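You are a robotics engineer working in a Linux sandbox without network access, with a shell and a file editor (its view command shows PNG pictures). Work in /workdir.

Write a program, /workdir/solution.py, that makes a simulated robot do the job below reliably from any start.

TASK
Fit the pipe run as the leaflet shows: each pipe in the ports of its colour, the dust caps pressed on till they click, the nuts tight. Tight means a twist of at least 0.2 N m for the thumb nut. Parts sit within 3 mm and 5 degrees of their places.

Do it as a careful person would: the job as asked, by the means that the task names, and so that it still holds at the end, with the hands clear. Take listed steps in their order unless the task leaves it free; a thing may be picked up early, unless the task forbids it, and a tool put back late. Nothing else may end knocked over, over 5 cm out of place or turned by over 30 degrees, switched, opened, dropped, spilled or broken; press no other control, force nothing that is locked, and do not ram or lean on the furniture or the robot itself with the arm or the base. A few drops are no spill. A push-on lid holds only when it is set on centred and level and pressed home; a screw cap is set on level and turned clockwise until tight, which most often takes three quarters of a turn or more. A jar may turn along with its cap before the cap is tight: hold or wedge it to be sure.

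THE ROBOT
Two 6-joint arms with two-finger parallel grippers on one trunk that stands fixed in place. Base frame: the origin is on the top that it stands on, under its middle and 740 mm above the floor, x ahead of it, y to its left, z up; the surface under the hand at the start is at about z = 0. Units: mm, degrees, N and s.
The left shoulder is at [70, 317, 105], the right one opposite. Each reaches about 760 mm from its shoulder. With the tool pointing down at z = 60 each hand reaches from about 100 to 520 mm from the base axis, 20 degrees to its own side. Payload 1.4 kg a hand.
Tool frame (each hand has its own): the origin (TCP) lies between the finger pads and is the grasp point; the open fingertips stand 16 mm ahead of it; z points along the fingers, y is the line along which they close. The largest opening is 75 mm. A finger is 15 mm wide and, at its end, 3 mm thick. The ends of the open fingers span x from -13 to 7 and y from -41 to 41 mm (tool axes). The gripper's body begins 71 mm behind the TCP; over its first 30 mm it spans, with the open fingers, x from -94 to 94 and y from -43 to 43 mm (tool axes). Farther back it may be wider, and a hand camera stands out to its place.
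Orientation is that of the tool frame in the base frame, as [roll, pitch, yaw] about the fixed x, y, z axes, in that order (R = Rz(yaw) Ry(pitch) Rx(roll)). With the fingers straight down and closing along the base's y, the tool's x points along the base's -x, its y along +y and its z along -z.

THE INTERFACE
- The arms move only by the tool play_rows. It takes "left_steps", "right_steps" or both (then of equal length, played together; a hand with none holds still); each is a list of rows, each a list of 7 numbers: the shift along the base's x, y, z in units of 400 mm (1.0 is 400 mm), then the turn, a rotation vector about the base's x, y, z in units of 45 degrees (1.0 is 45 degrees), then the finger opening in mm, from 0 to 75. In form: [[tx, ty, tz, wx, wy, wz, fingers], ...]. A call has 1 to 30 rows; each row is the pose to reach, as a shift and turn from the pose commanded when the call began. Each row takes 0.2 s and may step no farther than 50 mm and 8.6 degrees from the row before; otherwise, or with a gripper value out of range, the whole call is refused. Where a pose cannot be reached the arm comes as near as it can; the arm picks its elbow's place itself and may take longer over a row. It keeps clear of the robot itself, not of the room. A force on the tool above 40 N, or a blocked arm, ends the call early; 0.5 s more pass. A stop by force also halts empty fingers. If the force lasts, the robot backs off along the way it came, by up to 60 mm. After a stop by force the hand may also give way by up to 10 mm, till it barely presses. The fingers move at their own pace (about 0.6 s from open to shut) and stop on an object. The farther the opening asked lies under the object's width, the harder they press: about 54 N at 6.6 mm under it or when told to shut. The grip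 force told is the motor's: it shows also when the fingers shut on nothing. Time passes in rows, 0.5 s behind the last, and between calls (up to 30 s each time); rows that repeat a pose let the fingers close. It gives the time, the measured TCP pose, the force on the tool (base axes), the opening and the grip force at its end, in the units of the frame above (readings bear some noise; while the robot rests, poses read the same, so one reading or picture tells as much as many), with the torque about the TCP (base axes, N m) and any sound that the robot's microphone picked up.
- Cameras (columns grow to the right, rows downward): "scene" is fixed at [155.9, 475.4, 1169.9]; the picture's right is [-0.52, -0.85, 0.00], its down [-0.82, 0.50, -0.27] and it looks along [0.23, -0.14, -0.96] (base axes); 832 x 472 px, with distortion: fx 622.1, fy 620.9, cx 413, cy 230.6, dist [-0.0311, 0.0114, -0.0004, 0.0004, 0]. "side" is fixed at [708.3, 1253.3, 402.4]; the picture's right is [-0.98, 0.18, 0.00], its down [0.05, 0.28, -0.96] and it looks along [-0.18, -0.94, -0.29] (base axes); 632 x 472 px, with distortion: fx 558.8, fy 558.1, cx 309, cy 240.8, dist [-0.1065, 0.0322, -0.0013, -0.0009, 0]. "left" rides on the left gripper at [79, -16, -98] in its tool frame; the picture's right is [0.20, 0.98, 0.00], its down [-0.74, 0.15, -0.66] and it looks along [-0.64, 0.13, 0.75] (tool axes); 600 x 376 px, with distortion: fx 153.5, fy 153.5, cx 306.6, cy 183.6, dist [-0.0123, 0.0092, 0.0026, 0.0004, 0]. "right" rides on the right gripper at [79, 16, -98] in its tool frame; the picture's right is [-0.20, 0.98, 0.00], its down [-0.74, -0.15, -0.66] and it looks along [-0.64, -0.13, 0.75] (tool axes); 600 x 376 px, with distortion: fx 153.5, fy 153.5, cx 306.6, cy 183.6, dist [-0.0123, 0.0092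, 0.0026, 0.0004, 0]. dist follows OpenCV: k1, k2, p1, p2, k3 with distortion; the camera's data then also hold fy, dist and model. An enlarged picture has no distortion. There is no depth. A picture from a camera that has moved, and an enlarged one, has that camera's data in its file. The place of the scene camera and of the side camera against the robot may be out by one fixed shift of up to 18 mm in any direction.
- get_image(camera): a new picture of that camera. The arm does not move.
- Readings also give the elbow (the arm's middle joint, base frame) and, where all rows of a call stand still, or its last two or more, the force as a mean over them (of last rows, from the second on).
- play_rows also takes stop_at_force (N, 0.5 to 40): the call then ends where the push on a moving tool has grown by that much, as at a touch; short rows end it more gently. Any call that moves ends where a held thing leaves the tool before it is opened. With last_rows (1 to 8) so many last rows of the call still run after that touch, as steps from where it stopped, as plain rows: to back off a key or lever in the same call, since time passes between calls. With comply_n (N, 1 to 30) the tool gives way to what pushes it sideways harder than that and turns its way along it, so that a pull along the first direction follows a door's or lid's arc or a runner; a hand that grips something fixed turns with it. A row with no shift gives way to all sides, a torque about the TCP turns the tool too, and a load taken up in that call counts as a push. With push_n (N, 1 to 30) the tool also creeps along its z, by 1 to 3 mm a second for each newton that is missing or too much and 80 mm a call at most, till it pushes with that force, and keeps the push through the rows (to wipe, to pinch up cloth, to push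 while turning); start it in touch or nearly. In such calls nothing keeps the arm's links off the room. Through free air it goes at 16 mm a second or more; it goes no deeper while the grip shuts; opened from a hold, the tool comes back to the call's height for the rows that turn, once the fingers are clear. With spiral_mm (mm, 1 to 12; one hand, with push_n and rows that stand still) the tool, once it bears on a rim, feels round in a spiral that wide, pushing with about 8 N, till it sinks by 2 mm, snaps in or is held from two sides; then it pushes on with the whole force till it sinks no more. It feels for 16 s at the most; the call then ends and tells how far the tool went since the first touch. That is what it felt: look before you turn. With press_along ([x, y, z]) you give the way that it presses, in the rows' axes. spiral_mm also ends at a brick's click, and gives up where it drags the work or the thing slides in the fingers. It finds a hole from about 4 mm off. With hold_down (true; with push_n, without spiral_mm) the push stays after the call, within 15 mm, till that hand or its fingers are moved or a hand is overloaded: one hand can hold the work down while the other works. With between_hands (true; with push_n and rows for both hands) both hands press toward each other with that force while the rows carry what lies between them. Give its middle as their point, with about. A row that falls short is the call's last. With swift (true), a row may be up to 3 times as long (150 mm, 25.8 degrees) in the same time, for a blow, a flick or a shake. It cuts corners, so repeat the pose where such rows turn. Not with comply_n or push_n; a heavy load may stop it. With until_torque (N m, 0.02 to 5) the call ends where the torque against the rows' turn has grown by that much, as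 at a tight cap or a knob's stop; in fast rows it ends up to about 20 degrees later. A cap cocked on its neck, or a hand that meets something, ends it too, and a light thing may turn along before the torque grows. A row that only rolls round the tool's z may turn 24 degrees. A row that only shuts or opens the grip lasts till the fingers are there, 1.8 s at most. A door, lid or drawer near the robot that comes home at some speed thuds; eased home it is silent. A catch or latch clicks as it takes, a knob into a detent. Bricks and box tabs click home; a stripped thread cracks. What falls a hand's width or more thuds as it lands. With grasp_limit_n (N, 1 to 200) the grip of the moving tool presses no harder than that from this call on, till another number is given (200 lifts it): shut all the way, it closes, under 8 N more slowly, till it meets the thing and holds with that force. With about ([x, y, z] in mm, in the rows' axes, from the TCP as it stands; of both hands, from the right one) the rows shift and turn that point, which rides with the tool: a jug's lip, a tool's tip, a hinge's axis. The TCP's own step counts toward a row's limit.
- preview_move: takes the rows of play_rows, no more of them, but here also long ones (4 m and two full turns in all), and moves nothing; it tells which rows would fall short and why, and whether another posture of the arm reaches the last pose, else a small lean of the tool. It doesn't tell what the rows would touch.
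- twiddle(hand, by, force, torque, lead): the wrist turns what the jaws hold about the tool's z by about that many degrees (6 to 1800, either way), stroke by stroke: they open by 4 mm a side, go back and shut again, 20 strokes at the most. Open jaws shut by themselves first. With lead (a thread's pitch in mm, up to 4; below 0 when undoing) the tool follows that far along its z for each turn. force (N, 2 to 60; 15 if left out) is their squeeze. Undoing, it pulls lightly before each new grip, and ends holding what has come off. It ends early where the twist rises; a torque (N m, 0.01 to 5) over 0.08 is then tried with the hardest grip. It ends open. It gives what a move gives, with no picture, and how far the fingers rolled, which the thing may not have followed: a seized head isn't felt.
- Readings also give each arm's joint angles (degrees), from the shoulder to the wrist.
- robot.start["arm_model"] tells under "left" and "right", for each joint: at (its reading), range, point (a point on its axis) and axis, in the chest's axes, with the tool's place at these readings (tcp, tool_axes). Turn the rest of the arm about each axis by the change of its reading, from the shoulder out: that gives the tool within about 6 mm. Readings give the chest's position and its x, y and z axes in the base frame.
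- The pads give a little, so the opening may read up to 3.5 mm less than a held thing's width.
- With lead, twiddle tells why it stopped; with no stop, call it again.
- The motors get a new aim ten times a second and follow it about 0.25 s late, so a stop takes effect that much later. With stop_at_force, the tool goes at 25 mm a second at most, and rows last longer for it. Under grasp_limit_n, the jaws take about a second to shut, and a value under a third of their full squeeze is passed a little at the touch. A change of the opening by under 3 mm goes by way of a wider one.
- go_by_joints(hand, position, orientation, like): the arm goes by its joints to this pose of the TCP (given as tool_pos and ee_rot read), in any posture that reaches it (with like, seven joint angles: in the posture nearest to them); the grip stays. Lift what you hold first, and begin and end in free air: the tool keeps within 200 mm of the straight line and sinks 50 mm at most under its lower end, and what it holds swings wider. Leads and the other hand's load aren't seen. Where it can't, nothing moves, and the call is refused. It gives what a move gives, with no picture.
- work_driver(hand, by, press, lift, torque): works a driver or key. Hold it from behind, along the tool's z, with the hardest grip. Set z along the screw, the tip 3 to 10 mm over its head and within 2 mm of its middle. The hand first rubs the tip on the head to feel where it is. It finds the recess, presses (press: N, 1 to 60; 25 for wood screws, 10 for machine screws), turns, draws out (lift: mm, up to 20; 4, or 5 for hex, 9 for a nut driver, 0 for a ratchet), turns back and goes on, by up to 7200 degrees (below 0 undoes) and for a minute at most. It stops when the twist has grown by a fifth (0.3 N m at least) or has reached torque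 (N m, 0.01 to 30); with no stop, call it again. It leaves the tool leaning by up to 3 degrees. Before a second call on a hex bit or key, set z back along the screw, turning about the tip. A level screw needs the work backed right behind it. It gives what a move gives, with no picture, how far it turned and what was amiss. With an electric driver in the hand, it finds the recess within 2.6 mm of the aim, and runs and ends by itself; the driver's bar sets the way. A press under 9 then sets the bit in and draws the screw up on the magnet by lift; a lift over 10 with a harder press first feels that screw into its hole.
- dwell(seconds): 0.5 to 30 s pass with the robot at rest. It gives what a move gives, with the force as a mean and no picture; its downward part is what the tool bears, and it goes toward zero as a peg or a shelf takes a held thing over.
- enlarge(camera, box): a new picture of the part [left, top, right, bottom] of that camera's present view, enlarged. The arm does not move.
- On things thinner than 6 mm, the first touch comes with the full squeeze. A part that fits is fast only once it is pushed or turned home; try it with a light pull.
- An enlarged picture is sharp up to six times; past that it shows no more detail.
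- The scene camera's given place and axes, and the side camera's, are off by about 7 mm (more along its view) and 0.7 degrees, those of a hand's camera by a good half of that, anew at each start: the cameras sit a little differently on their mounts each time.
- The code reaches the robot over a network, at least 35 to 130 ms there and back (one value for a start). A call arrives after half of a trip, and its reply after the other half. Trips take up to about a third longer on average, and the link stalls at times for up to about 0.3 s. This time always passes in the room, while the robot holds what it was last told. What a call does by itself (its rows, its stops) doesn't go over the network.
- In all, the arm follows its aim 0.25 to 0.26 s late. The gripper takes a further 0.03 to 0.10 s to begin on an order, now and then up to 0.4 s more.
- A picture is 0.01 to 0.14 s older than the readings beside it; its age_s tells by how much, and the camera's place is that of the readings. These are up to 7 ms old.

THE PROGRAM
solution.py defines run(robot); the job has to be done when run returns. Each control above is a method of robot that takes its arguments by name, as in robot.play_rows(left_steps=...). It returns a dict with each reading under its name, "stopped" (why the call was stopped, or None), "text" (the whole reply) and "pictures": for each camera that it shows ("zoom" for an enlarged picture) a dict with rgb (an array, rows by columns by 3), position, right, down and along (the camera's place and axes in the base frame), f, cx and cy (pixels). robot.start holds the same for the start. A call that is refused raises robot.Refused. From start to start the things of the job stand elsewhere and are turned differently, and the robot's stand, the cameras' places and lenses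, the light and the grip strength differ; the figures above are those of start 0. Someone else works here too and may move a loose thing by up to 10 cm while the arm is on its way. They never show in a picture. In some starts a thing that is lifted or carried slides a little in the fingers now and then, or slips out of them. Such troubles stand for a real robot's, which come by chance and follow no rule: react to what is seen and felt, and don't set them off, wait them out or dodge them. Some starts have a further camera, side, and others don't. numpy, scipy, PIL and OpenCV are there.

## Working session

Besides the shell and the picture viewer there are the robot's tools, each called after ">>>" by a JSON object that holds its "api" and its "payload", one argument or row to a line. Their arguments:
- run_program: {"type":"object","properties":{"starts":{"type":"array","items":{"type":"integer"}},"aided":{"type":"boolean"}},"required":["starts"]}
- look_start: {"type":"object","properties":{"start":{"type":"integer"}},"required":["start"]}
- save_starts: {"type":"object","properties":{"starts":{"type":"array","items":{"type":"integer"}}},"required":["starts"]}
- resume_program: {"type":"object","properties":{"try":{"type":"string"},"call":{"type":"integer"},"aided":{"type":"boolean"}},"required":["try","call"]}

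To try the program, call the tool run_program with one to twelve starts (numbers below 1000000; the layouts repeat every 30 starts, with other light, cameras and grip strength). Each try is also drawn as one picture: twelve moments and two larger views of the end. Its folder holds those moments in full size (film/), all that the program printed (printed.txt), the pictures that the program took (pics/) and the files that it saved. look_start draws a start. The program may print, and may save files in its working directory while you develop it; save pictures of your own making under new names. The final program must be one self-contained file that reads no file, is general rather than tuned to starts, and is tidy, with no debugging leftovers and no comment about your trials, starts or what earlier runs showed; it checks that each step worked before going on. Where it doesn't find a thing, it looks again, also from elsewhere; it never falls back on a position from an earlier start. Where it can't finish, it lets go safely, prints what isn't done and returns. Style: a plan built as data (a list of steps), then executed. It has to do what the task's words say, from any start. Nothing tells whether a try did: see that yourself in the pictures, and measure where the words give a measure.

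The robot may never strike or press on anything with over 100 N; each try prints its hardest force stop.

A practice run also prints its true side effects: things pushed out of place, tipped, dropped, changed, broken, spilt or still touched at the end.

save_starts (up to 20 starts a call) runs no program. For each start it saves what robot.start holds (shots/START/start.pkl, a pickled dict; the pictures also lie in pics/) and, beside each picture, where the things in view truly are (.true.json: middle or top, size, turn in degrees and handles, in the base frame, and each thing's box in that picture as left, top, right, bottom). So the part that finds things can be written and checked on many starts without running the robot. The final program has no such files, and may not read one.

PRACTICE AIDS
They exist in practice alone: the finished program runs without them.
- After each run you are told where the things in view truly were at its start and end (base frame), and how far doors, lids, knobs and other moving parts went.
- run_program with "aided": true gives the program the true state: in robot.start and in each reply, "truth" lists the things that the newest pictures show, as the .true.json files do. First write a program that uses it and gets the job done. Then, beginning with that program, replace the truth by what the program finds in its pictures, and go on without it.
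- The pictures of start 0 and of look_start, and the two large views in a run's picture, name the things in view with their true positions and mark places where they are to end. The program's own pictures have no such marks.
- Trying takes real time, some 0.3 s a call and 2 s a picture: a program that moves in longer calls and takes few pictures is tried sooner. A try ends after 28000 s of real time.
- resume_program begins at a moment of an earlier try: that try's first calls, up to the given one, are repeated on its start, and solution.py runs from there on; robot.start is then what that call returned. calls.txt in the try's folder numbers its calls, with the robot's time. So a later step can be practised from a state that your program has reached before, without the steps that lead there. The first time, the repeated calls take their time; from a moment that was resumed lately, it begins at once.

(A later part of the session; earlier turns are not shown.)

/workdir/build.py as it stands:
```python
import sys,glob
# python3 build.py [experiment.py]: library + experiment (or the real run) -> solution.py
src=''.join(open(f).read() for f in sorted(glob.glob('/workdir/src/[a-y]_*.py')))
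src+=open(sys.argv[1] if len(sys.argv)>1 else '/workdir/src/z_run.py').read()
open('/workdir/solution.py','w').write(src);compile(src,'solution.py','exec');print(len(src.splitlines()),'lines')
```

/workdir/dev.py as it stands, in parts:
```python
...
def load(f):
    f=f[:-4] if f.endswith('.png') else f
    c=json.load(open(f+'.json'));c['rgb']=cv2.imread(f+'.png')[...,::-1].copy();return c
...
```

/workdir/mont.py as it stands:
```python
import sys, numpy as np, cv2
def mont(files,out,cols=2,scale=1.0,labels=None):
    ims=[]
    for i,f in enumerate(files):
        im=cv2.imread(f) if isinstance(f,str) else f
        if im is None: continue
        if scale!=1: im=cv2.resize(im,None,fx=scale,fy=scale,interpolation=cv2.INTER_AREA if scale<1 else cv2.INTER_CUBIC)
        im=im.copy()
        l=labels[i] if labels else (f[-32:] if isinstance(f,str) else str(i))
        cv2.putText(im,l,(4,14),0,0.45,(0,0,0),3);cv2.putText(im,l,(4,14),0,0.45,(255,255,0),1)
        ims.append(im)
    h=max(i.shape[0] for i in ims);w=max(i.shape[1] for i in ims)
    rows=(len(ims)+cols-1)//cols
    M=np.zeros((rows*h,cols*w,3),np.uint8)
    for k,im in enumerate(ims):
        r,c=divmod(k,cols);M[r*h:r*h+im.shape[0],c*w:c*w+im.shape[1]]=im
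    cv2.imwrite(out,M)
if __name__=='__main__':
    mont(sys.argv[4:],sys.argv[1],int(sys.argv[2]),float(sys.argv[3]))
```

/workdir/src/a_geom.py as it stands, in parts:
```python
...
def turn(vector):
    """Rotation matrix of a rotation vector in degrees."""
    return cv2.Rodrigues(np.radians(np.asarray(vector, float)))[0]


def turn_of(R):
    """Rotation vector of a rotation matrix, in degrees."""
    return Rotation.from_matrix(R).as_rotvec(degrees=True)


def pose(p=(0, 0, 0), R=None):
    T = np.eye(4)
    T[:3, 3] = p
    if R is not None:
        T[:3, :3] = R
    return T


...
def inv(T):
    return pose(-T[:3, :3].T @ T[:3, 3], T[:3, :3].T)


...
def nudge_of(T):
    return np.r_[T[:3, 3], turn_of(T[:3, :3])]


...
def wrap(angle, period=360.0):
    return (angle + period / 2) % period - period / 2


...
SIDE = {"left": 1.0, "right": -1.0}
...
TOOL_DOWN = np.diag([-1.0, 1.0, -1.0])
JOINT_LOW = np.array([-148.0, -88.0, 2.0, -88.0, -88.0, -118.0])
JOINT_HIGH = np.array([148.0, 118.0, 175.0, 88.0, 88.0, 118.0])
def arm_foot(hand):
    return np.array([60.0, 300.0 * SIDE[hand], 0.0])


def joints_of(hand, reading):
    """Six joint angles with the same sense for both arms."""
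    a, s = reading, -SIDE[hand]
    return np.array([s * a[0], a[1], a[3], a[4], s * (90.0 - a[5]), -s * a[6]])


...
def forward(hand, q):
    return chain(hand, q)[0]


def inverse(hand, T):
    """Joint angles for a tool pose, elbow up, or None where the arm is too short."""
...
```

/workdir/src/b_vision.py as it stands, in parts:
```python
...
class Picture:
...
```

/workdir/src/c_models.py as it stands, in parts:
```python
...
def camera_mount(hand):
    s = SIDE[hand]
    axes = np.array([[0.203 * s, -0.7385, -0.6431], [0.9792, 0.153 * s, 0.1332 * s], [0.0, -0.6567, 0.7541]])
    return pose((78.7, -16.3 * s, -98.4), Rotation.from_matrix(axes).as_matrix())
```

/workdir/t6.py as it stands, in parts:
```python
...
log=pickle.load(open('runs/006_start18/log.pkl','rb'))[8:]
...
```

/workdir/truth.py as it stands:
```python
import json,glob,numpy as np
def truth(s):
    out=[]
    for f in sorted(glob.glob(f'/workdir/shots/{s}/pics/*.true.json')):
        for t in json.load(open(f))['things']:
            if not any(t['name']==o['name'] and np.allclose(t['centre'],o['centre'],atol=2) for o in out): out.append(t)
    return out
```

View /workdir/v/all_a.png

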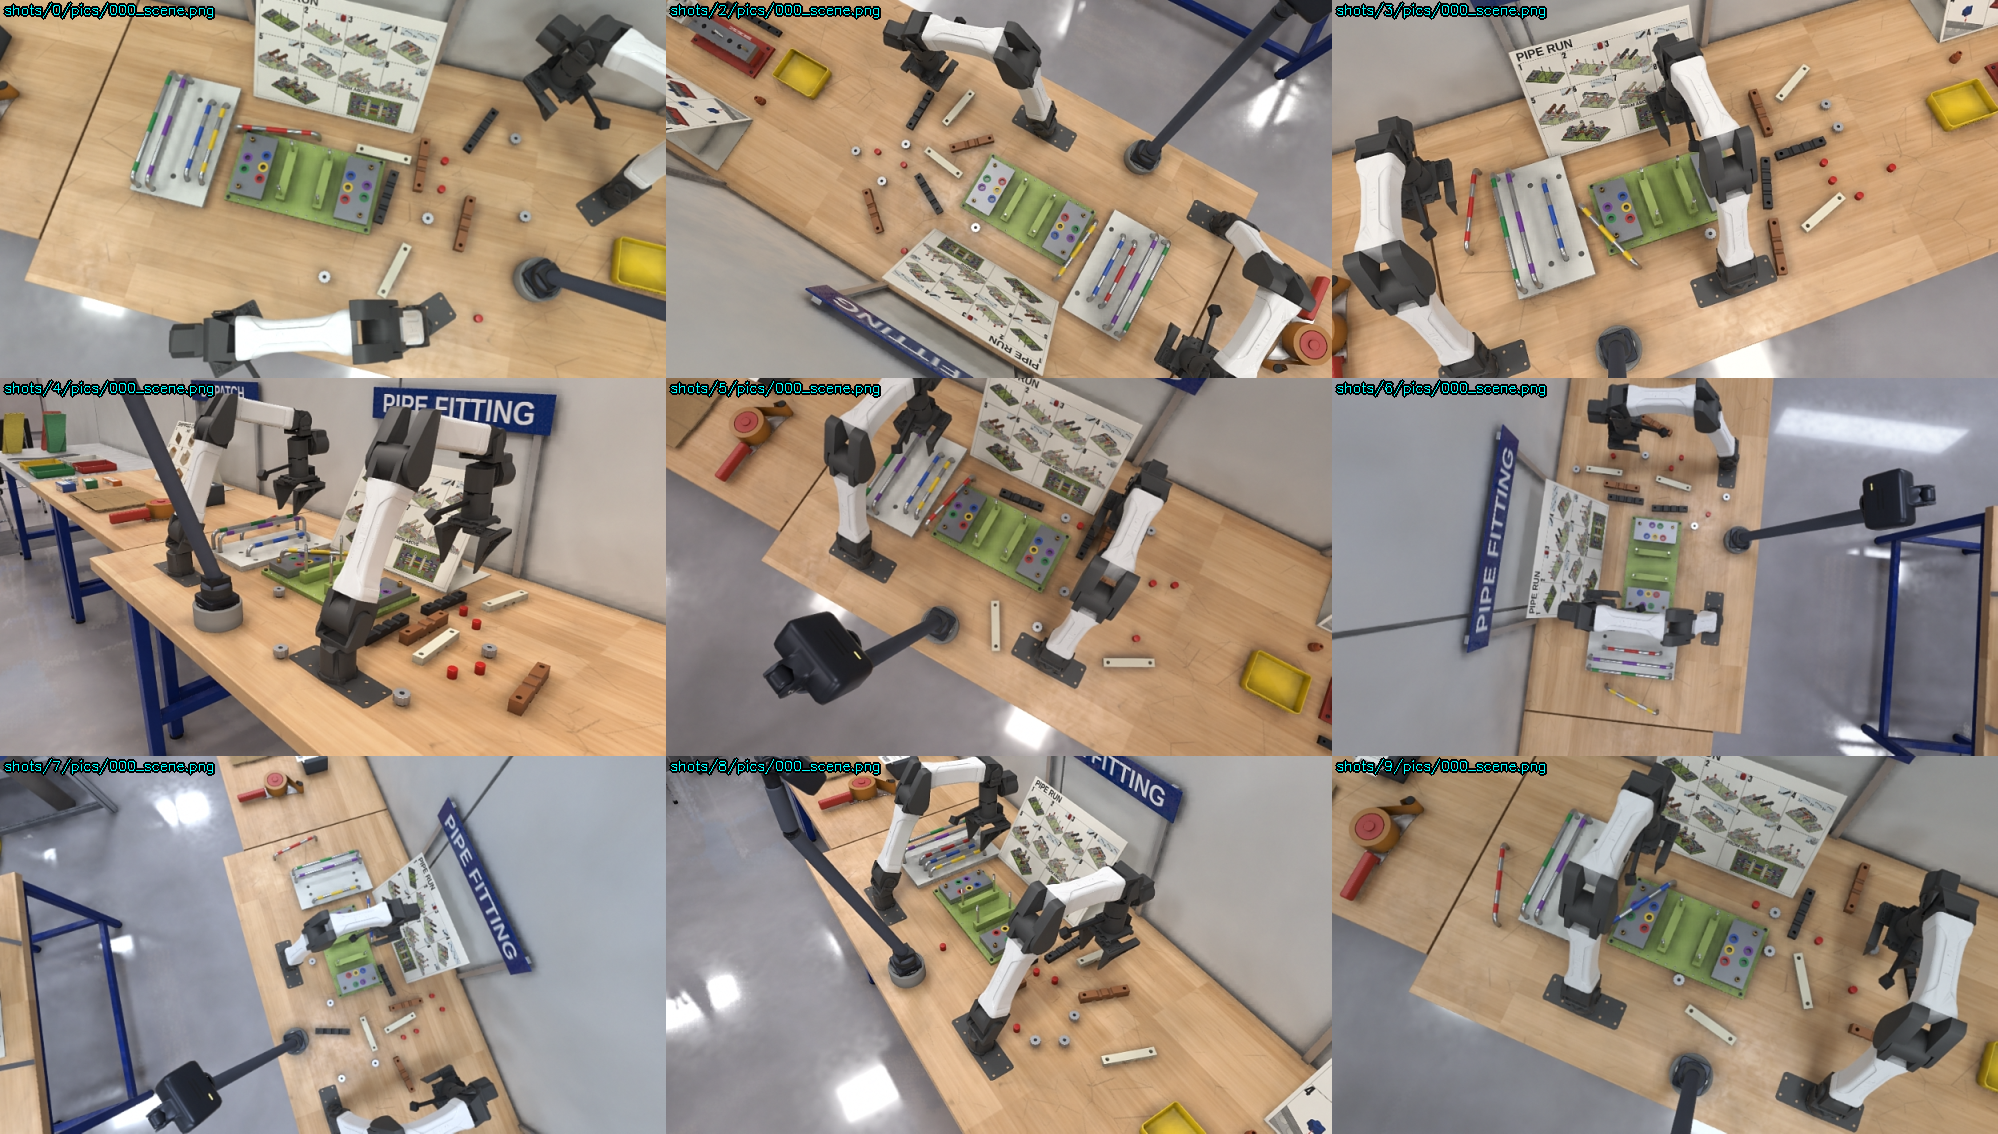

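View /workdir/v/all_b.png

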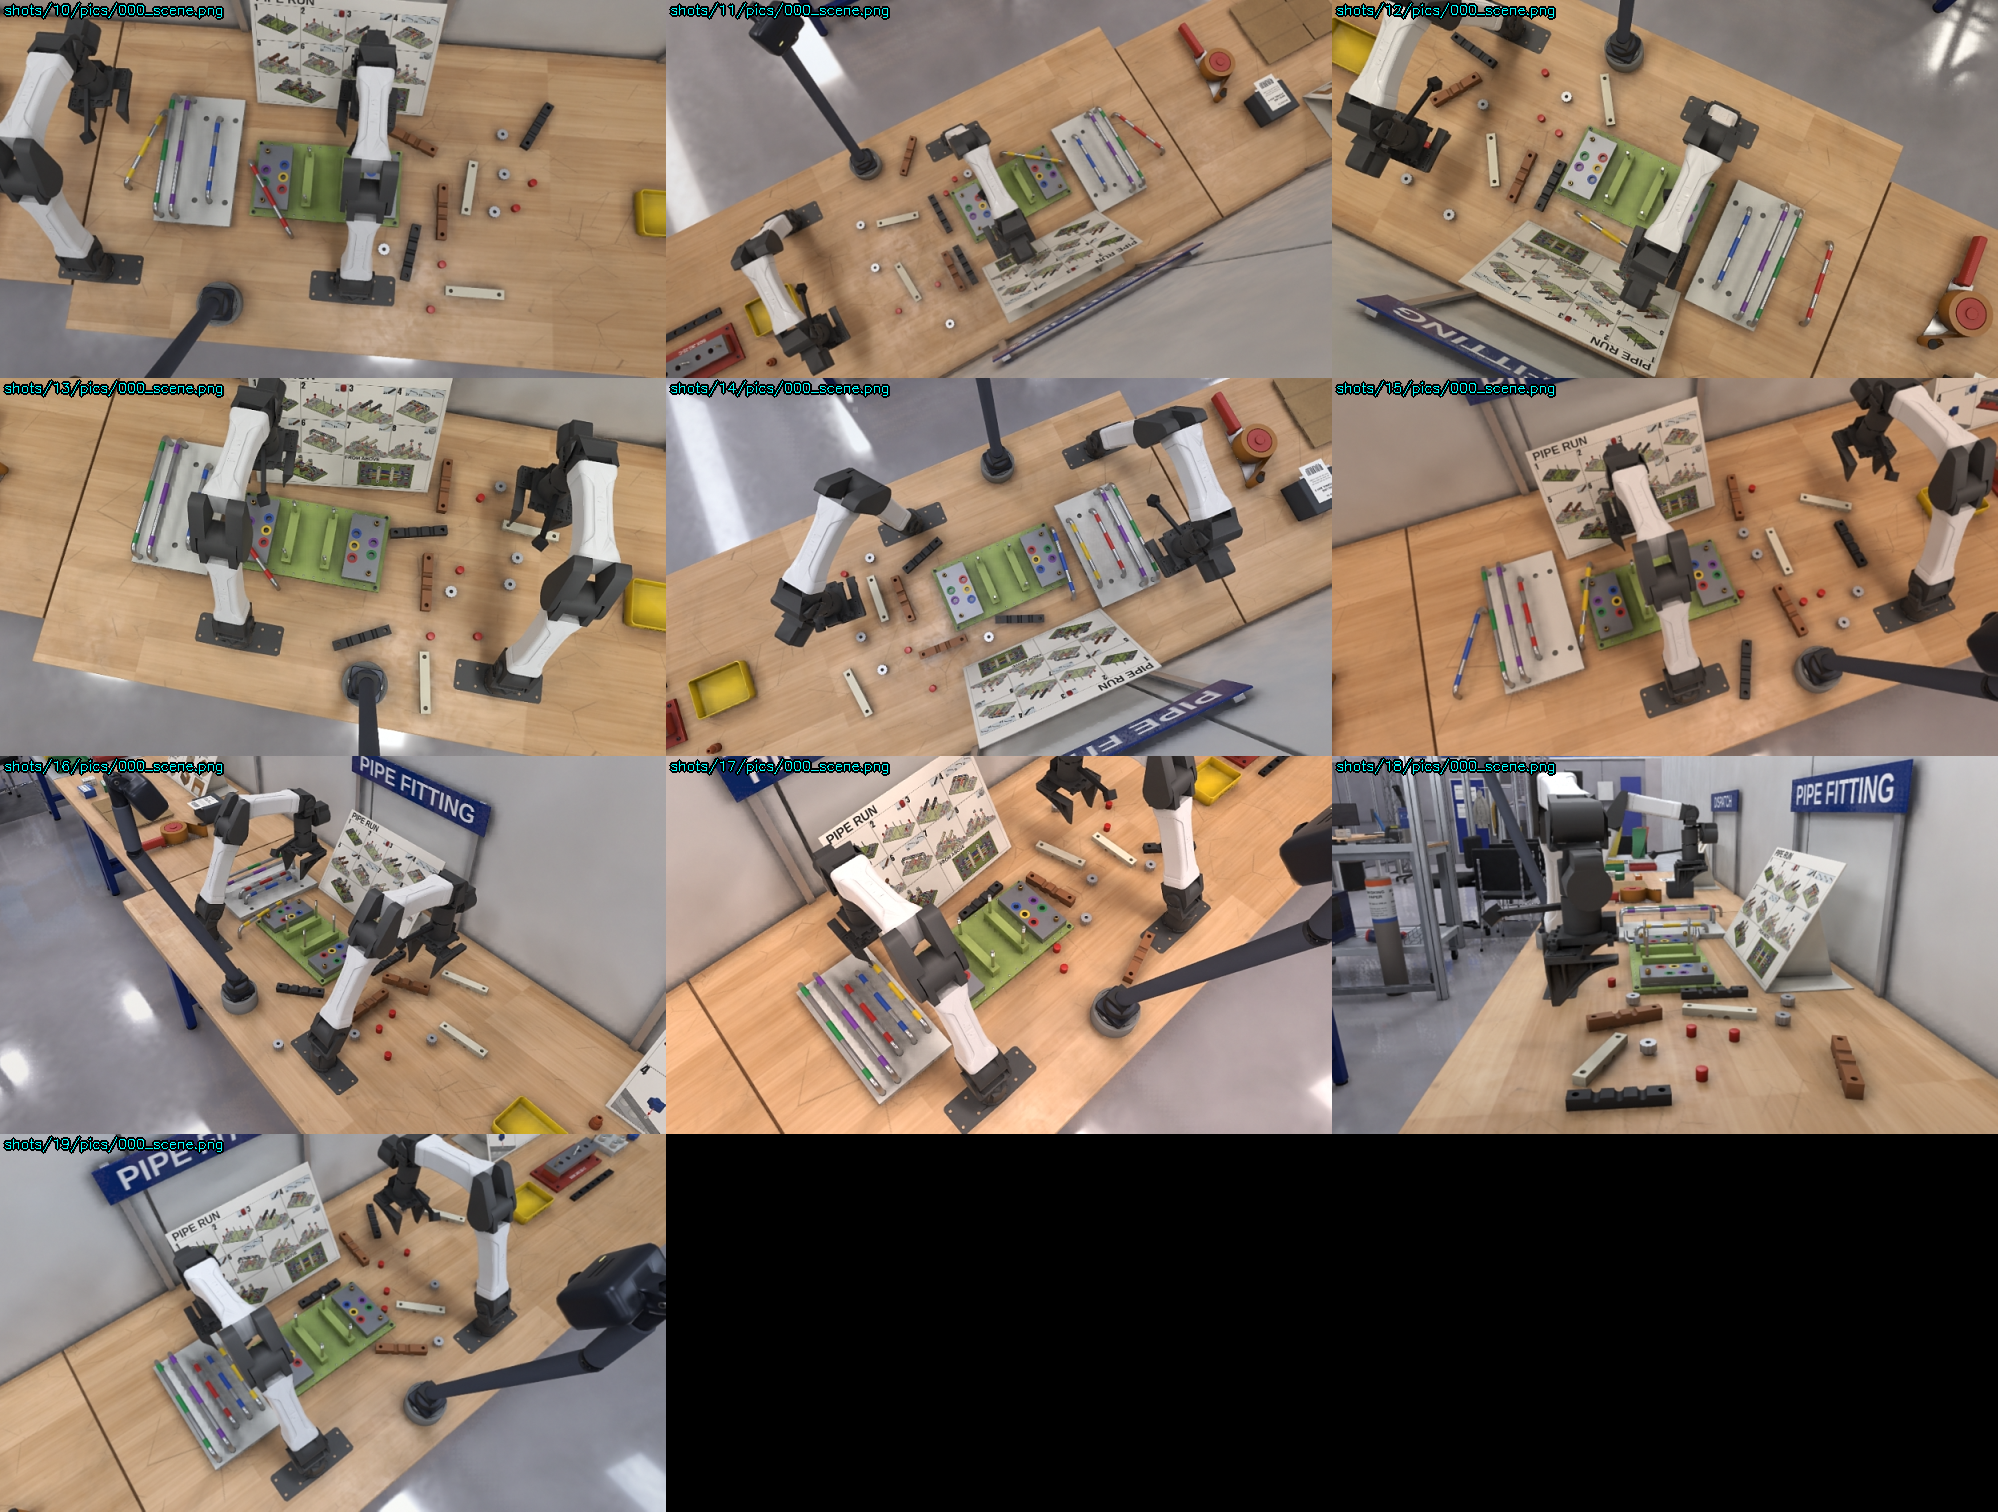

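```bash
cd /workdir
cat t6.py | head -60; python3 - <<'E'
from dev import *
L=pickle.load(open('runs/006_start18/log.pkl','rb'))
ims=[l[-1]['rgb'][...,::-1] for l in L]
g=lambda im:(255*(im/255.)**0.6).astype(np.uint8)
mont([g(i) for i in ims[:8]],'v/f1.png',2,1.0)
mont([g(i) for i in ims[8:]],'v/f2.png',2,1.0)
E
```

```text
from dev import *
from scipy.optimize import least_squares
log=pickle.load(open('runs/006_start18/log.pkl','rb'))[8:]
obs=[{'Lt':(223,203),'Lk':(167,287),'Lf':(240,238),'Lp':(107,483),'Rt':(547,147),'Rk':(619,214),'Rp':(684,414),'Rf':(547,180),'Rb':(722,467)},
{'Lt':(284,193),'Lk':(233,273),'Lf':(297,225),'Lp':(199,471),'Rt':(478,158),'Rk':(535,231),'Rp':(567,429),'RK':(739,411),'RB':(766,464),'Rb':(596,483)},
{'Lt':(336,184),'Rt':(423,167),'Rk':(469,240),'RK':(638,420),'Rp':(475,438),'Lp':(283,463),'LK':(162,458)},
{'Lt':(379,175),'Lk':(347,255),'Rk':(414,252),'RK':(553,432),'LK':(233,445)}]
M=camera_mount('right');names='kfpKBb'
def res(x):
    Mx=pose(M[:3,3]+x[:3],turn(x[3:6])@M[:3,:3]);P=dict(zip(names,x[6:].reshape(-1,3)));P['t']=np.array([7,0,16.]);r=[]
    for l,o in zip(log,obs):
        p=Picture(l[2])
        for k,uv in o.items():
            X=P[k[1]].copy();X[1]=(X[1]+l[1]/2)*(-1 if k[0]=='L' else 1)
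            r+=list(p.pixels(place(inv(Mx),X))-((np.array(uv)+.5)/1.3-.5))
    return np.r_[r,x[3:6]*2,(x[6::3]-7)*.02]
s=least_squares(res,np.r_[np.zeros(6),np.tile([7,5,-20.],6)])
print([l[1] for l in log],s.fun.std(),s.x[:6]);print(dict(zip(names,s.x[6:].reshape(-1,3))))
Mx=pose(M[:3,3]+s.x[:3],turn(s.x[3:6])@M[:3,:3])
def onplane(i,uv,y):
    p=Picture(log[i][2]);d=Mx[:3,:3]@p.rays([(np.array(uv)+.5)/1.3-.5])[0];return Mx[:3,3]+d*(y-Mx[1,3])/d[1]
for uv in [(240,238),(247,300),(253,400),(260,489),(107,483),(165,343)]: print(onplane(0,uv,-37.5))
```

View /workdir/v/f1.png

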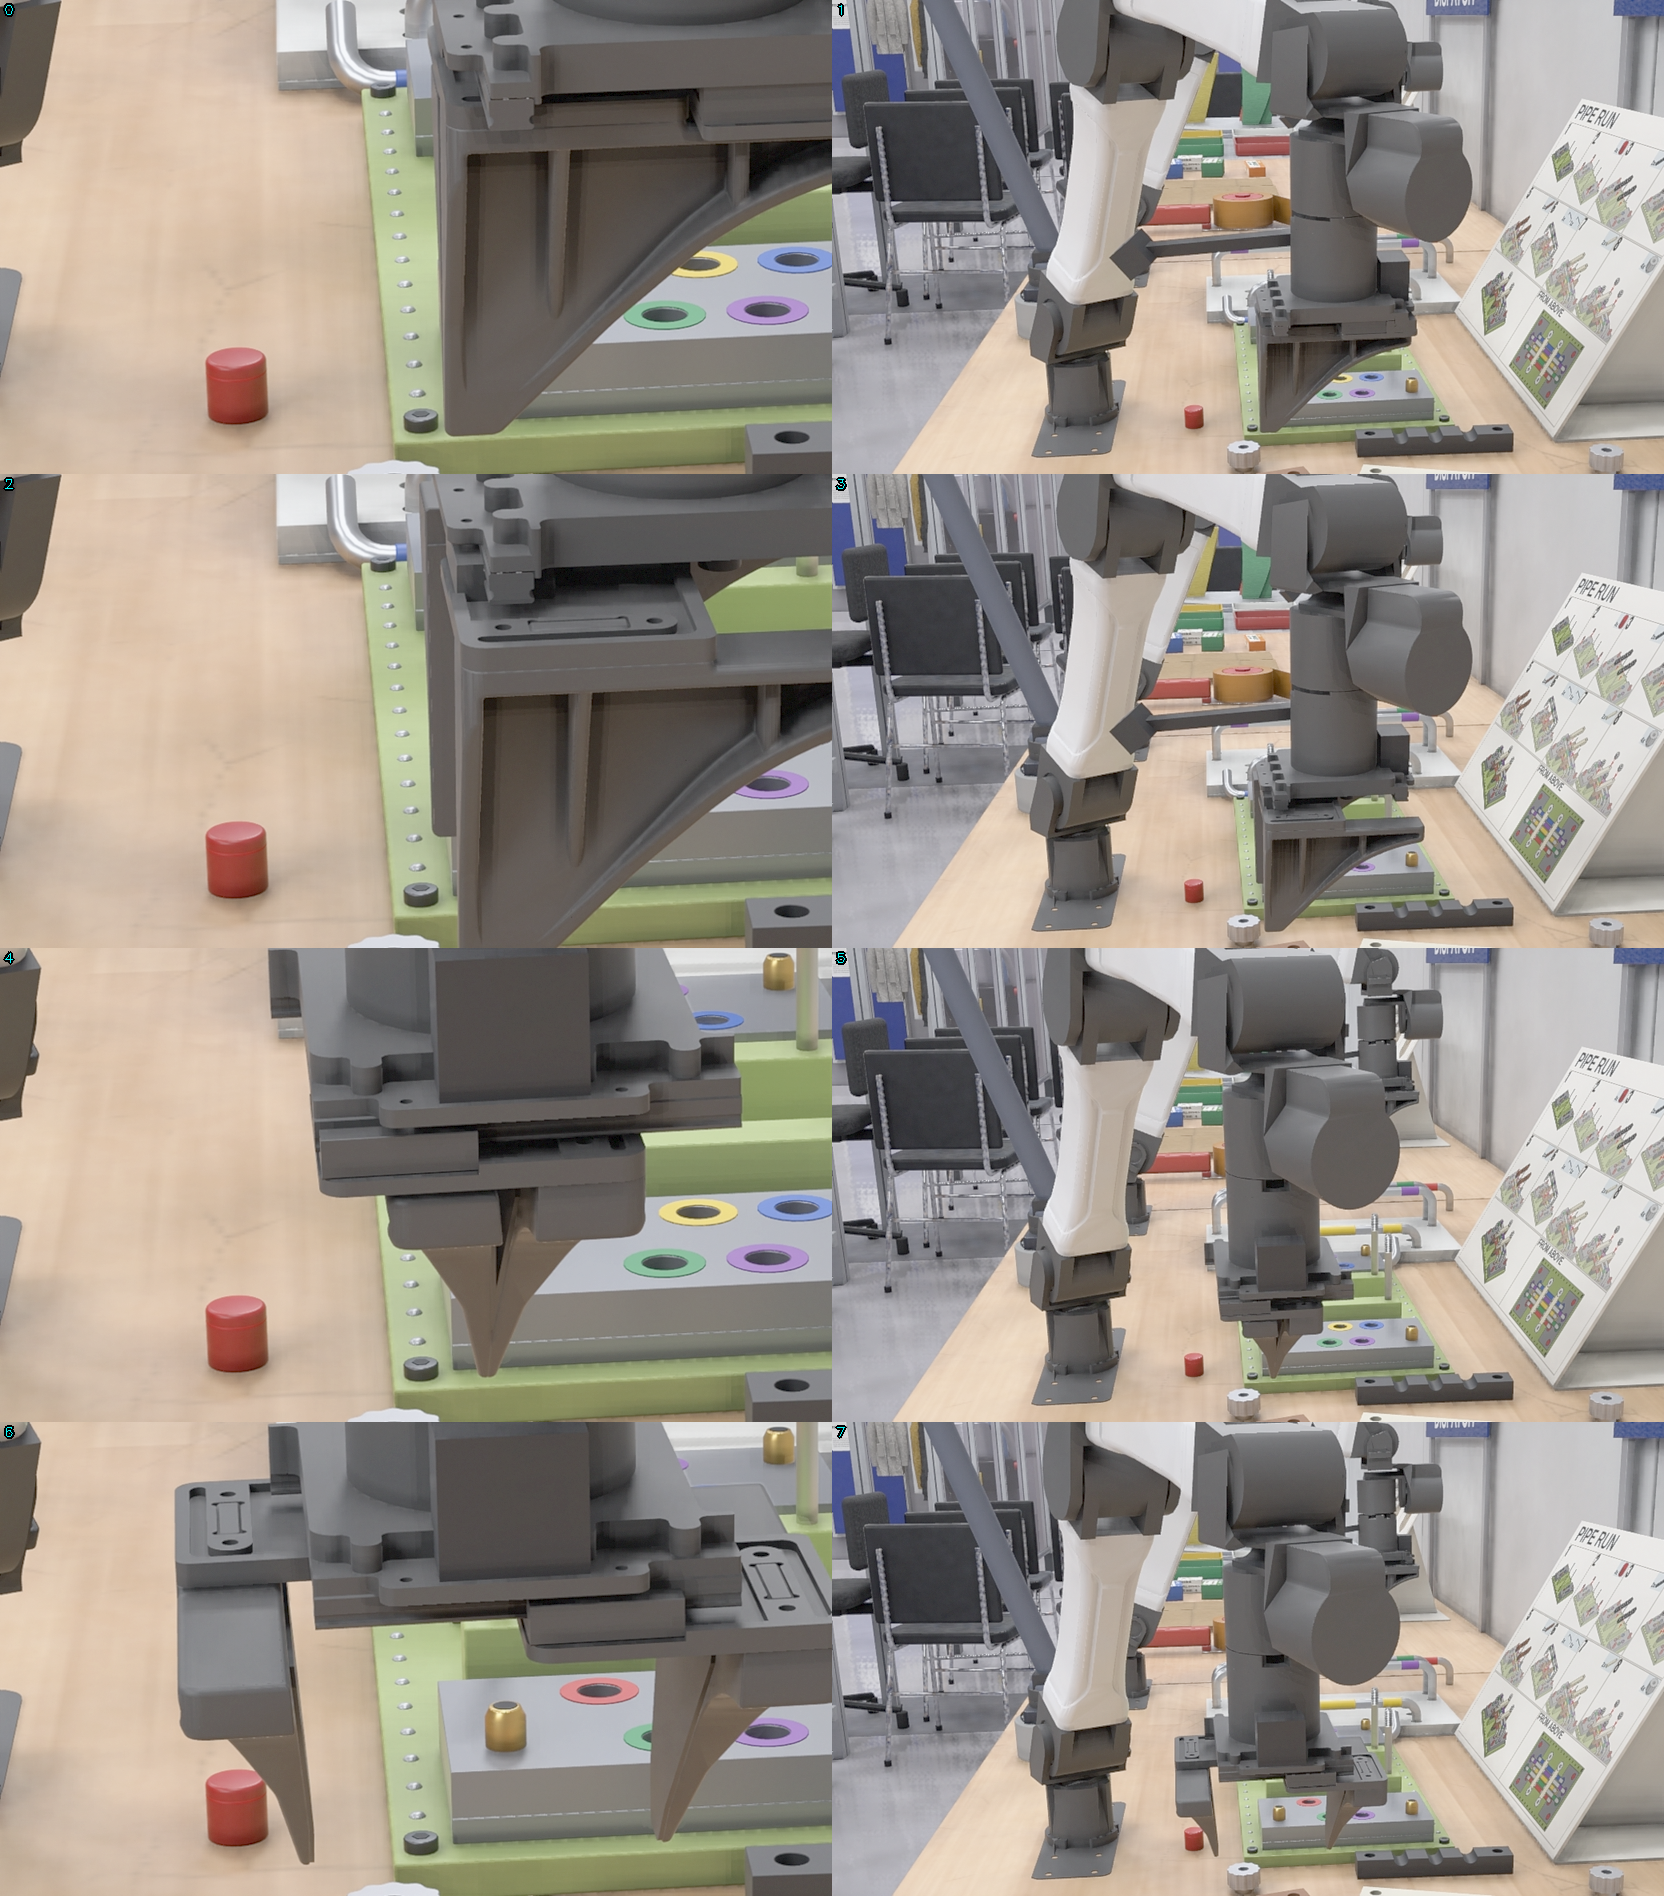

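View /workdir/v/f2.png

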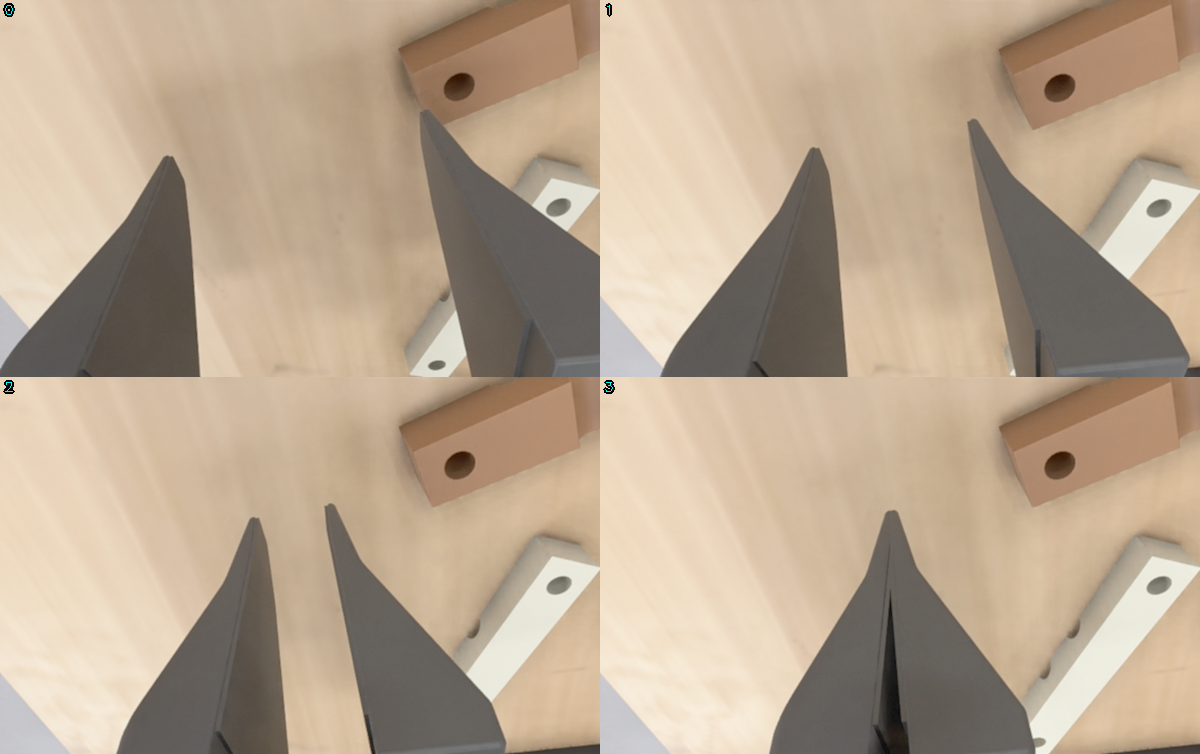

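```bash
cd /workdir && python3 t5.py | tail -36; python3 - <<'E'
from dev import *
from truth import truth
for s in range(20):
    o=[]
    for t in truth(s):
        c=np.array(t['centre'][:2]);d={h:c-arm_foot(h)[:2] for h in SIDE};h=min(d,key=lambda k:np.linalg.norm(d[k]));r=np.linalg.norm(d[h]);az=np.degrees(np.arctan2(d[h][1],d[h][0]))
        if r>470 or r<170:
            yaw=t['yaw']+(90 if t['size'][1]>t['size'][0] else 0)
            o.append(f"{t['name'][:9]} {h[0]}{r:.0f}@{az:.0f}"+(f" rel{wrap(yaw-az,180):.0f}" if max(t['size'])>50 else ''))
    print(s,'; '.join(o))
E
```

```text
[(np.float64(0.713), 'r0y'), (np.float64(0.767), 'g0x'), (np.float64(0.77), 'Qxy'), (np.float64(0.795), 'Qyx')] [-2.04, -1.53, -1.56, -1.37] [0.47 0.39 0.4  0.19 0.21 0.06]
[(np.float64(0.592), 'Qyx'), (np.float64(0.659), 'g0y'), (np.float64(0.666), 'g1y'), (np.float64(0.67), 'S1')] [0.8, 0.66, 0.7, 0.63] [0.46 0.4  0.43 0.1  0.15 0.06]
[(np.float64(0.571), 'r0x'), (np.float64(0.575), 's3'), (np.float64(0.579), 'b1'), (np.float64(0.579), 't2z')] [-0.21, -0.03, 0.32, -0.41] [0.46 0.4  0.42 0.1  0.14 0.06]
[(np.float64(0.555), 's3'), (np.float64(0.557), 'Lxx'), (np.float64(0.557), 't2z'), (np.float64(0.559), 'g3y')] [0.09, 0.1, 0.14, 0.05] [0.43 0.41 0.41 0.1  0.13 0.06]
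[(np.float64(0.54), 'Lxx'), (np.float64(0.543), 't2z'), (np.float64(0.544), 'S4'), (np.float64(0.544), 'k4')] [1.23, 1.02, 1.15, 0.59] [0.36 0.33 0.42 0.1  0.13 0.06]
[(np.float64(0.529), 'b1'), (np.float64(0.529), 'g0x'), (np.float64(0.529), 's4'), (np.float64(0.53), 'S4')] [0.09, 0.12, 0.15, 0.05] [0.36 0.3  0.39 0.09 0.13 0.06]
[(np.float64(0.52), 'b1'), (np.float64(0.52), 's4'), (np.float64(0.521), 'S4'), (np.float64(0.521), 'g3x')] [-0.06, -0.05, -0.05, -0.05] [0.35 0.3  0.34 0.09 0.13 0.06]
[(np.float64(0.511), 's4'), (np.float64(0.512), 'Lyy'), (np.float64(0.512), 'S4'), (np.float64(0.512), 'g3x')] [0.12, 0.04, 0.09, 0.09] [0.35 0.3  0.34 0.09 0.12 0.06]
t0x [10.79 11.82 21.05  3.52]
t0y [-3.55 -5.84 -6.54 -5.25]
r0z [ 0.18 -0.14 -0.08 -0.58]
t6x [ 0.54 -0.59 -1.27  2.94]
t6y [-1.17  1.63  7.09  0.93]
t6z [ 5.53 -5.34 -7.38  4.15]
r6x [ 0.19 -0.34 -0.33 -0.03]
r6y [-0.06 -0.76  0.02  0.01]
r6z [-3.09 -2.36  2.58 -3.92]
r1y [ 0.8   0.15 -0.26  0.63]
r2y [ 0.72  0.42  0.95 -0.34]
r3y [1.46 2.55 4.16 0.92]
r4x [-0.28  0.87  0.    2.31]
b0 [-0.2  -0.19 -0.2  -0.18]
b4 [-0.1  -0.09 -0.07 -0.12]
b5 [-0.15 -0.02 -0.04 -0.06]
b3 [-0.07 -0.05 -0.09 -0.04]
t0z [-3.84 -4.14 -4.58 -5.94]
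r0y [-1.53 -0.67 -0.7  -1.1 ]
Qyx [0.84 0.77 0.83 0.63]
r0x [-0.14  0.09  0.45 -0.34]
s3 [0.11 0.12 0.16 0.07]
Lxx [1.21 1.1  1.23 0.56]
g0x [0.04 0.1  0.13 0.01]
b1 [-0.06 -0.05 -0.06 -0.05]
s4 [0.12 0.04 0.09 0.09]
0 red bande l567@3 rel50; yellow ba l647@16 rel-61; blue band l679@18 rel-63; green ban l780@21 rel-66; purple ba l745@20 rel-65; cream cla l134@-13 rel-47; dust cap l97@50
1 brown cla r142@58 rel-55; cream cla l143@-80 rel41; thumb nut r587@30; dust cap r499@25
2 brown cla r577@-33 rel84; thumb nut r520@-41; thumb nut r582@-52; dust cap r518@-51
3 brown cla r133@-72 rel58; cream cla r570@-38 rel-21; thumb nut r539@-49; thumb nut r494@-55; thumb nut r123@7
4 cream cla r480@-4 rel-4; thumb nut r114@112; thumb nut r128@-81
5 cream cla r169@86 rel-56; thumb nut r92@48; thumb nut r475@-12
6 cream cla r478@11 rel-12; thumb nut r582@10; thumb nut r140@91
7 red bande l521@70 rel-60; brown cla r496@36 rel-40; thumb nut l98@-14; thumb nut r131@60
8 brown cla r165@39 rel-43; thumb nut r542@14; thumb nut r134@-33
9 brown cla r535@9 rel-9
10 black cla r162@-55 rel45; black cla r616@-45 rel16; thumb nut r117@-35; thumb nut r532@-41
11 red bande l620@64 rel-42; green ban l547@59 rel-59; purple ba l516@57 rel-57; brown cla l166@-98 rel57; thumb nut l598@-29; thumb nut l126@-8; dust cap l136@-28
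12 black cla r115@-31 rel-70; thumb nut r513@10; thumb nut r473@-6
13 brown cla r478@22 rel-21; cream cla r169@101 rel88
14 black cla r102@-3 rel-68; cream cla r497@-39 rel46; thumb nut r155@-71
15 blue band l509@61 rel-87; black cla l148@-91 rel66; brown cla r529@34 rel-46; thumb nut r143@55
16 cream cla r483@-6 rel-65; thumb nut r107@3; thumb nut r472@37; thumb nut r121@123
17 brown cla r150@92 rel16; thumb nut r169@-28
18 black cla r481@-75 rel74; brown cla r620@-44 rel-63; thumb nut r491@-33; thumb nut r488@-23; dust cap r116@-21
19 black cla l472@-39 rel-52; black cla r485@-1 rel-28; thumb nut r152@73; thumb nut r136@-40; thumb nut r481@-14
```

```bash
cd /workdir && cat > src/f_arm.py <<'E'


# ---------------------------------------------------------------- driving an arm

FRICTION_LAG = np.array([0.38, 1.0, 0.7, 0.55, 0.55, 0.55])
OPEN = 75.0


class Trouble(Exception):
    """A step did not go as planned."""


class Arm:
    """Moves one arm along paths of joint readings, with commands that lead each joint by its friction's lag."""

    def __init__(self, robot, hand):
        self.robot, self.hand = robot, hand
        self.aim, self.grip = None, OPEN
        self.way, self.lag = np.zeros(6), np.zeros(6)
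        self.read(robot.start)

    def read(self, reply):
        name = self.hand + "_"
        turned = Rotation.from_euler("xyz", reply[name + "ee_rot"], degrees=True).as_matrix()
        self.q = joints_of(self.hand, reply[name + "joint angles"])
        again = inverse(self.hand, pose(reply[name + "tool_pos"], turned))
        if again is not None and np.abs(again - self.q).max() < 0.4:
            self.q = (self.q + again) / 2
        if self.aim is not None:
            self.lag = self.aim - self.q
        self.width, self.squeeze = reply[name + "grip_width"], reply[name + "grasp_force"]
        self.force, self.heard = np.array(reply[name + "force"]), reply.get("text", "")

    def anchor(self):
        """Makes the commanded pose known, by commanding the present one outright."""
        T = forward(self.hand, self.q)
        angles = Rotation.from_matrix(T[:3, :3]).as_euler("xyz", degrees=True)
        reply = self.robot.go_by_joints(hand=self.hand, position=list(T[:3, 3]), orientation=list(angles))
        self.aim, self.way = self.q.copy(), np.zeros(6)
        self.read(reply)

    def play(self, aims, **options):
        for first in range(0, len(aims), 30):
            origin, rows = forward(self.hand, self.aim), []
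            for aim in aims[first:first + 30]:
                T = forward(self.hand, aim)
                rows.append([*(T[:3, 3] - origin[:3, 3]) / 400, *turn_of(T[:3, :3] @ origin[:3, :3].T) / 45, self.grip])
            reply = self.robot.play_rows(**{self.hand + "_steps": rows}, **options)
            self.aim = np.array(aim)
            self.read(reply)
            if reply["stopped"]:
                raise Trouble(f"the {self.hand} arm was stopped: {reply['stopped']}")

    def rows_between(self, a, b, stride):
        A, B, M = (forward(self.hand, q) for q in (a, b, (a + b) / 2))
        steps = [nudge_of(inv(M) @ T) for T in (A, B)]
        length = sum(np.linalg.norm(s[:3]) for s in steps) / stride
        angle = max(sum(np.linalg.norm(s[3:]) for s in steps), np.abs(b - a).max()) / min(6.0, stride / 3)
        count = int(max(1, np.ceil(max(length, angle))))
        return [a + (b - a) * (k + 1) / count for k in range(count)]

    def follow(self, path, stride=32.0):
        """Goes through the joint readings of path, by at most stride mm a row."""
        aims, last = [], self.q
        for point in path:
            for q in self.rows_between(last, np.asarray(point, float), stride):
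                moving = np.abs(q - last) > 0.01
                self.way = np.where(moving, np.sign(q - last), self.way)
                aims.append(np.clip(q + FRICTION_LAG * self.way, JOINT_LOW, JOINT_HIGH))
                last = q
        self.play(aims + aims[-1:])

    def correct(self, goal):
        """One small step of each joint that is off its goal."""
        miss = goal - self.q
        moving = np.abs(miss) > 0.04
        onward = np.sign(miss) * self.lag > 0.5 * FRICTION_LAG
        lead = np.where(onward, self.lag, 0.8 * FRICTION_LAG * np.sign(miss))
        self.way = np.where(moving, np.sign(miss), self.way)
        self.play([np.clip(np.where(moving, goal + lead, self.q + 0.7 * self.lag), JOINT_LOW, JOINT_HIGH)] * 2)

    def set_grip(self, opening, **options):
        self.grip = float(opening)
        self.play([self.aim] * 3, **options)

    def picture(self, window=None):
        if window is None:
            return Picture(self.robot.get_image(camera=self.hand)["pictures"][self.hand])
        return Picture(self.robot.enlarge(camera=self.hand, box=[int(v) for v in window])["pictures"]["zoom"])
E
cat > e4.py <<'E'

import pickle,time
np.set_printoptions(precision=2,suppress=True,linewidth=200)
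def run(robot):
    log=[];arms={h:Arm(robot,h) for h in SIDE};rng=np.random.default_rng(2)
    def rec(a,tag,wins=(None,),**k):
        pics=[]
        for w in wins:
            d=robot.get_image(camera=a.hand)['pictures'][a.hand] if w is None else robot.enlarge(camera=a.hand,box=list(w))['pictures']['zoom']
            d=dict(d);d['rgb']=cv2.imencode('.png',d['rgb'])[1];pics.append(d)
        log.append(dict(h=a.hand,tag=tag,q=a.q.copy(),aim=a.aim.copy(),width=a.width,force=a.force,pics=pics,**k))
    TILES=[(0,0,300,188),(300,0,600,188),(0,188,300,376),(300,188,600,376)]
    def park(a): return np.array([90*SIDE[a.hand],-35,110,80,0,0.])
    try:
        for a in arms.values():
            a.anchor();a.follow([np.r_[a.q[0],park(a)[1:]],park(a)])
        for a in arms.values():
            a.follow([np.r_[0,park(a)[1:]]])
            for g in (75,40,20,0):
                a.set_grip(g);rec(a,'finger',[(210,120,410,246)])
            a.set_grip(0)
            for s in (1,-1):
                a.follow([np.array([0,-25,85,85,s*45,s*100.])]);rec(a,'survey',[None]+TILES)
            a.set_grip(75)
            n=0;last=a.q
            while n<36:
                az=np.interp(n,[0,18,36],[-110,110,-110])+rng.uniform(-15,15);r=rng.uniform(150,560)
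                p=arm_foot(a.hand)+turn((0,0,az))@[r,0,rng.uniform(150,230)]
                T=pose(p,turn((0,0,az))@turn((rng.uniform(-25,25),rng.uniform(-35,10),0))@turn((0,0,rng.uniform(-100,100)))@TOOL_DOWN)
                q=inverse(a.hand,T)
                if q is None or (q>JOINT_HIGH-4).any() or (q<JOINT_LOW+4).any() or q[2]<30 or p[0]>400 or p[1]*SIDE[a.hand]<-120 or np.hypot(*p[:2])<230: continue
                mid=[forward(a.hand,last+(q-last)*t)[:3,3] for t in np.linspace(0,1,9)]
                if min(m[2] for m in mid)<140 or max(m[0] for m in mid)>410: continue
                a.follow([q]);rec(a,'rand',goal=q);n+=1;last=q
                if n%6==0:
                    for k in range(2):
                        g=inverse(a.hand,pose(rng.normal(0,1.2,3))@forward(a.hand,a.q))
                        for i in range(4): a.correct(g);rec(a,'settle',(),goal=g,i=i)
            a.follow([np.r_[a.q[0],park(a)[1:]],park(a)])
    except (Trouble,robot.Refused) as e: print('EXC',e)
    pickle.dump(log,open('log.pkl','wb'))
E
python3 build.py e4.py && python3 - <<'E'
from dev import *
for h in SIDE:
  for s in (1,-1):
    for r in (1,-1):
      C=forward(h,np.array([0,-25,85,85,s*45,r*100.]))@camera_mount(h);print(h,s,r,C[:3,3],C[:3,2])
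print(forward('left',np.array([0,-35,110,80,0,0.]))[:3,3])
E
```

```text
682 lines
left 1 1 [299.05 264.57 371.85] [-0.14  0.96 -0.22]
left 1 -1 [174.74 435.46 493.42] [ 0.59  0.07 -0.81]
left -1 1 [203.33 168.54 508.56] [ 0.35 -0.1  -0.93]
left -1 -1 [275.05 339.43 350.16] [ 0.06 -1.   -0.05]
right 1 1 [ 275.05 -339.43  350.16] [ 0.06  1.   -0.05]
right 1 -1 [ 203.33 -168.54  508.56] [ 0.35  0.1  -0.93]
right -1 1 [ 174.74 -435.46  493.42] [ 0.59 -0.07 -0.81]
right -1 -1 [ 299.05 -264.57  371.85] [-0.14 -0.96 -0.22]
[211.38 300.   206.24]
```

```bash
cd /workdir && sed -i 's/s\*45,s\*100\./s*45,-s*100./' e4.py && python3 build.py e4.py
```

```text
682 lines
```

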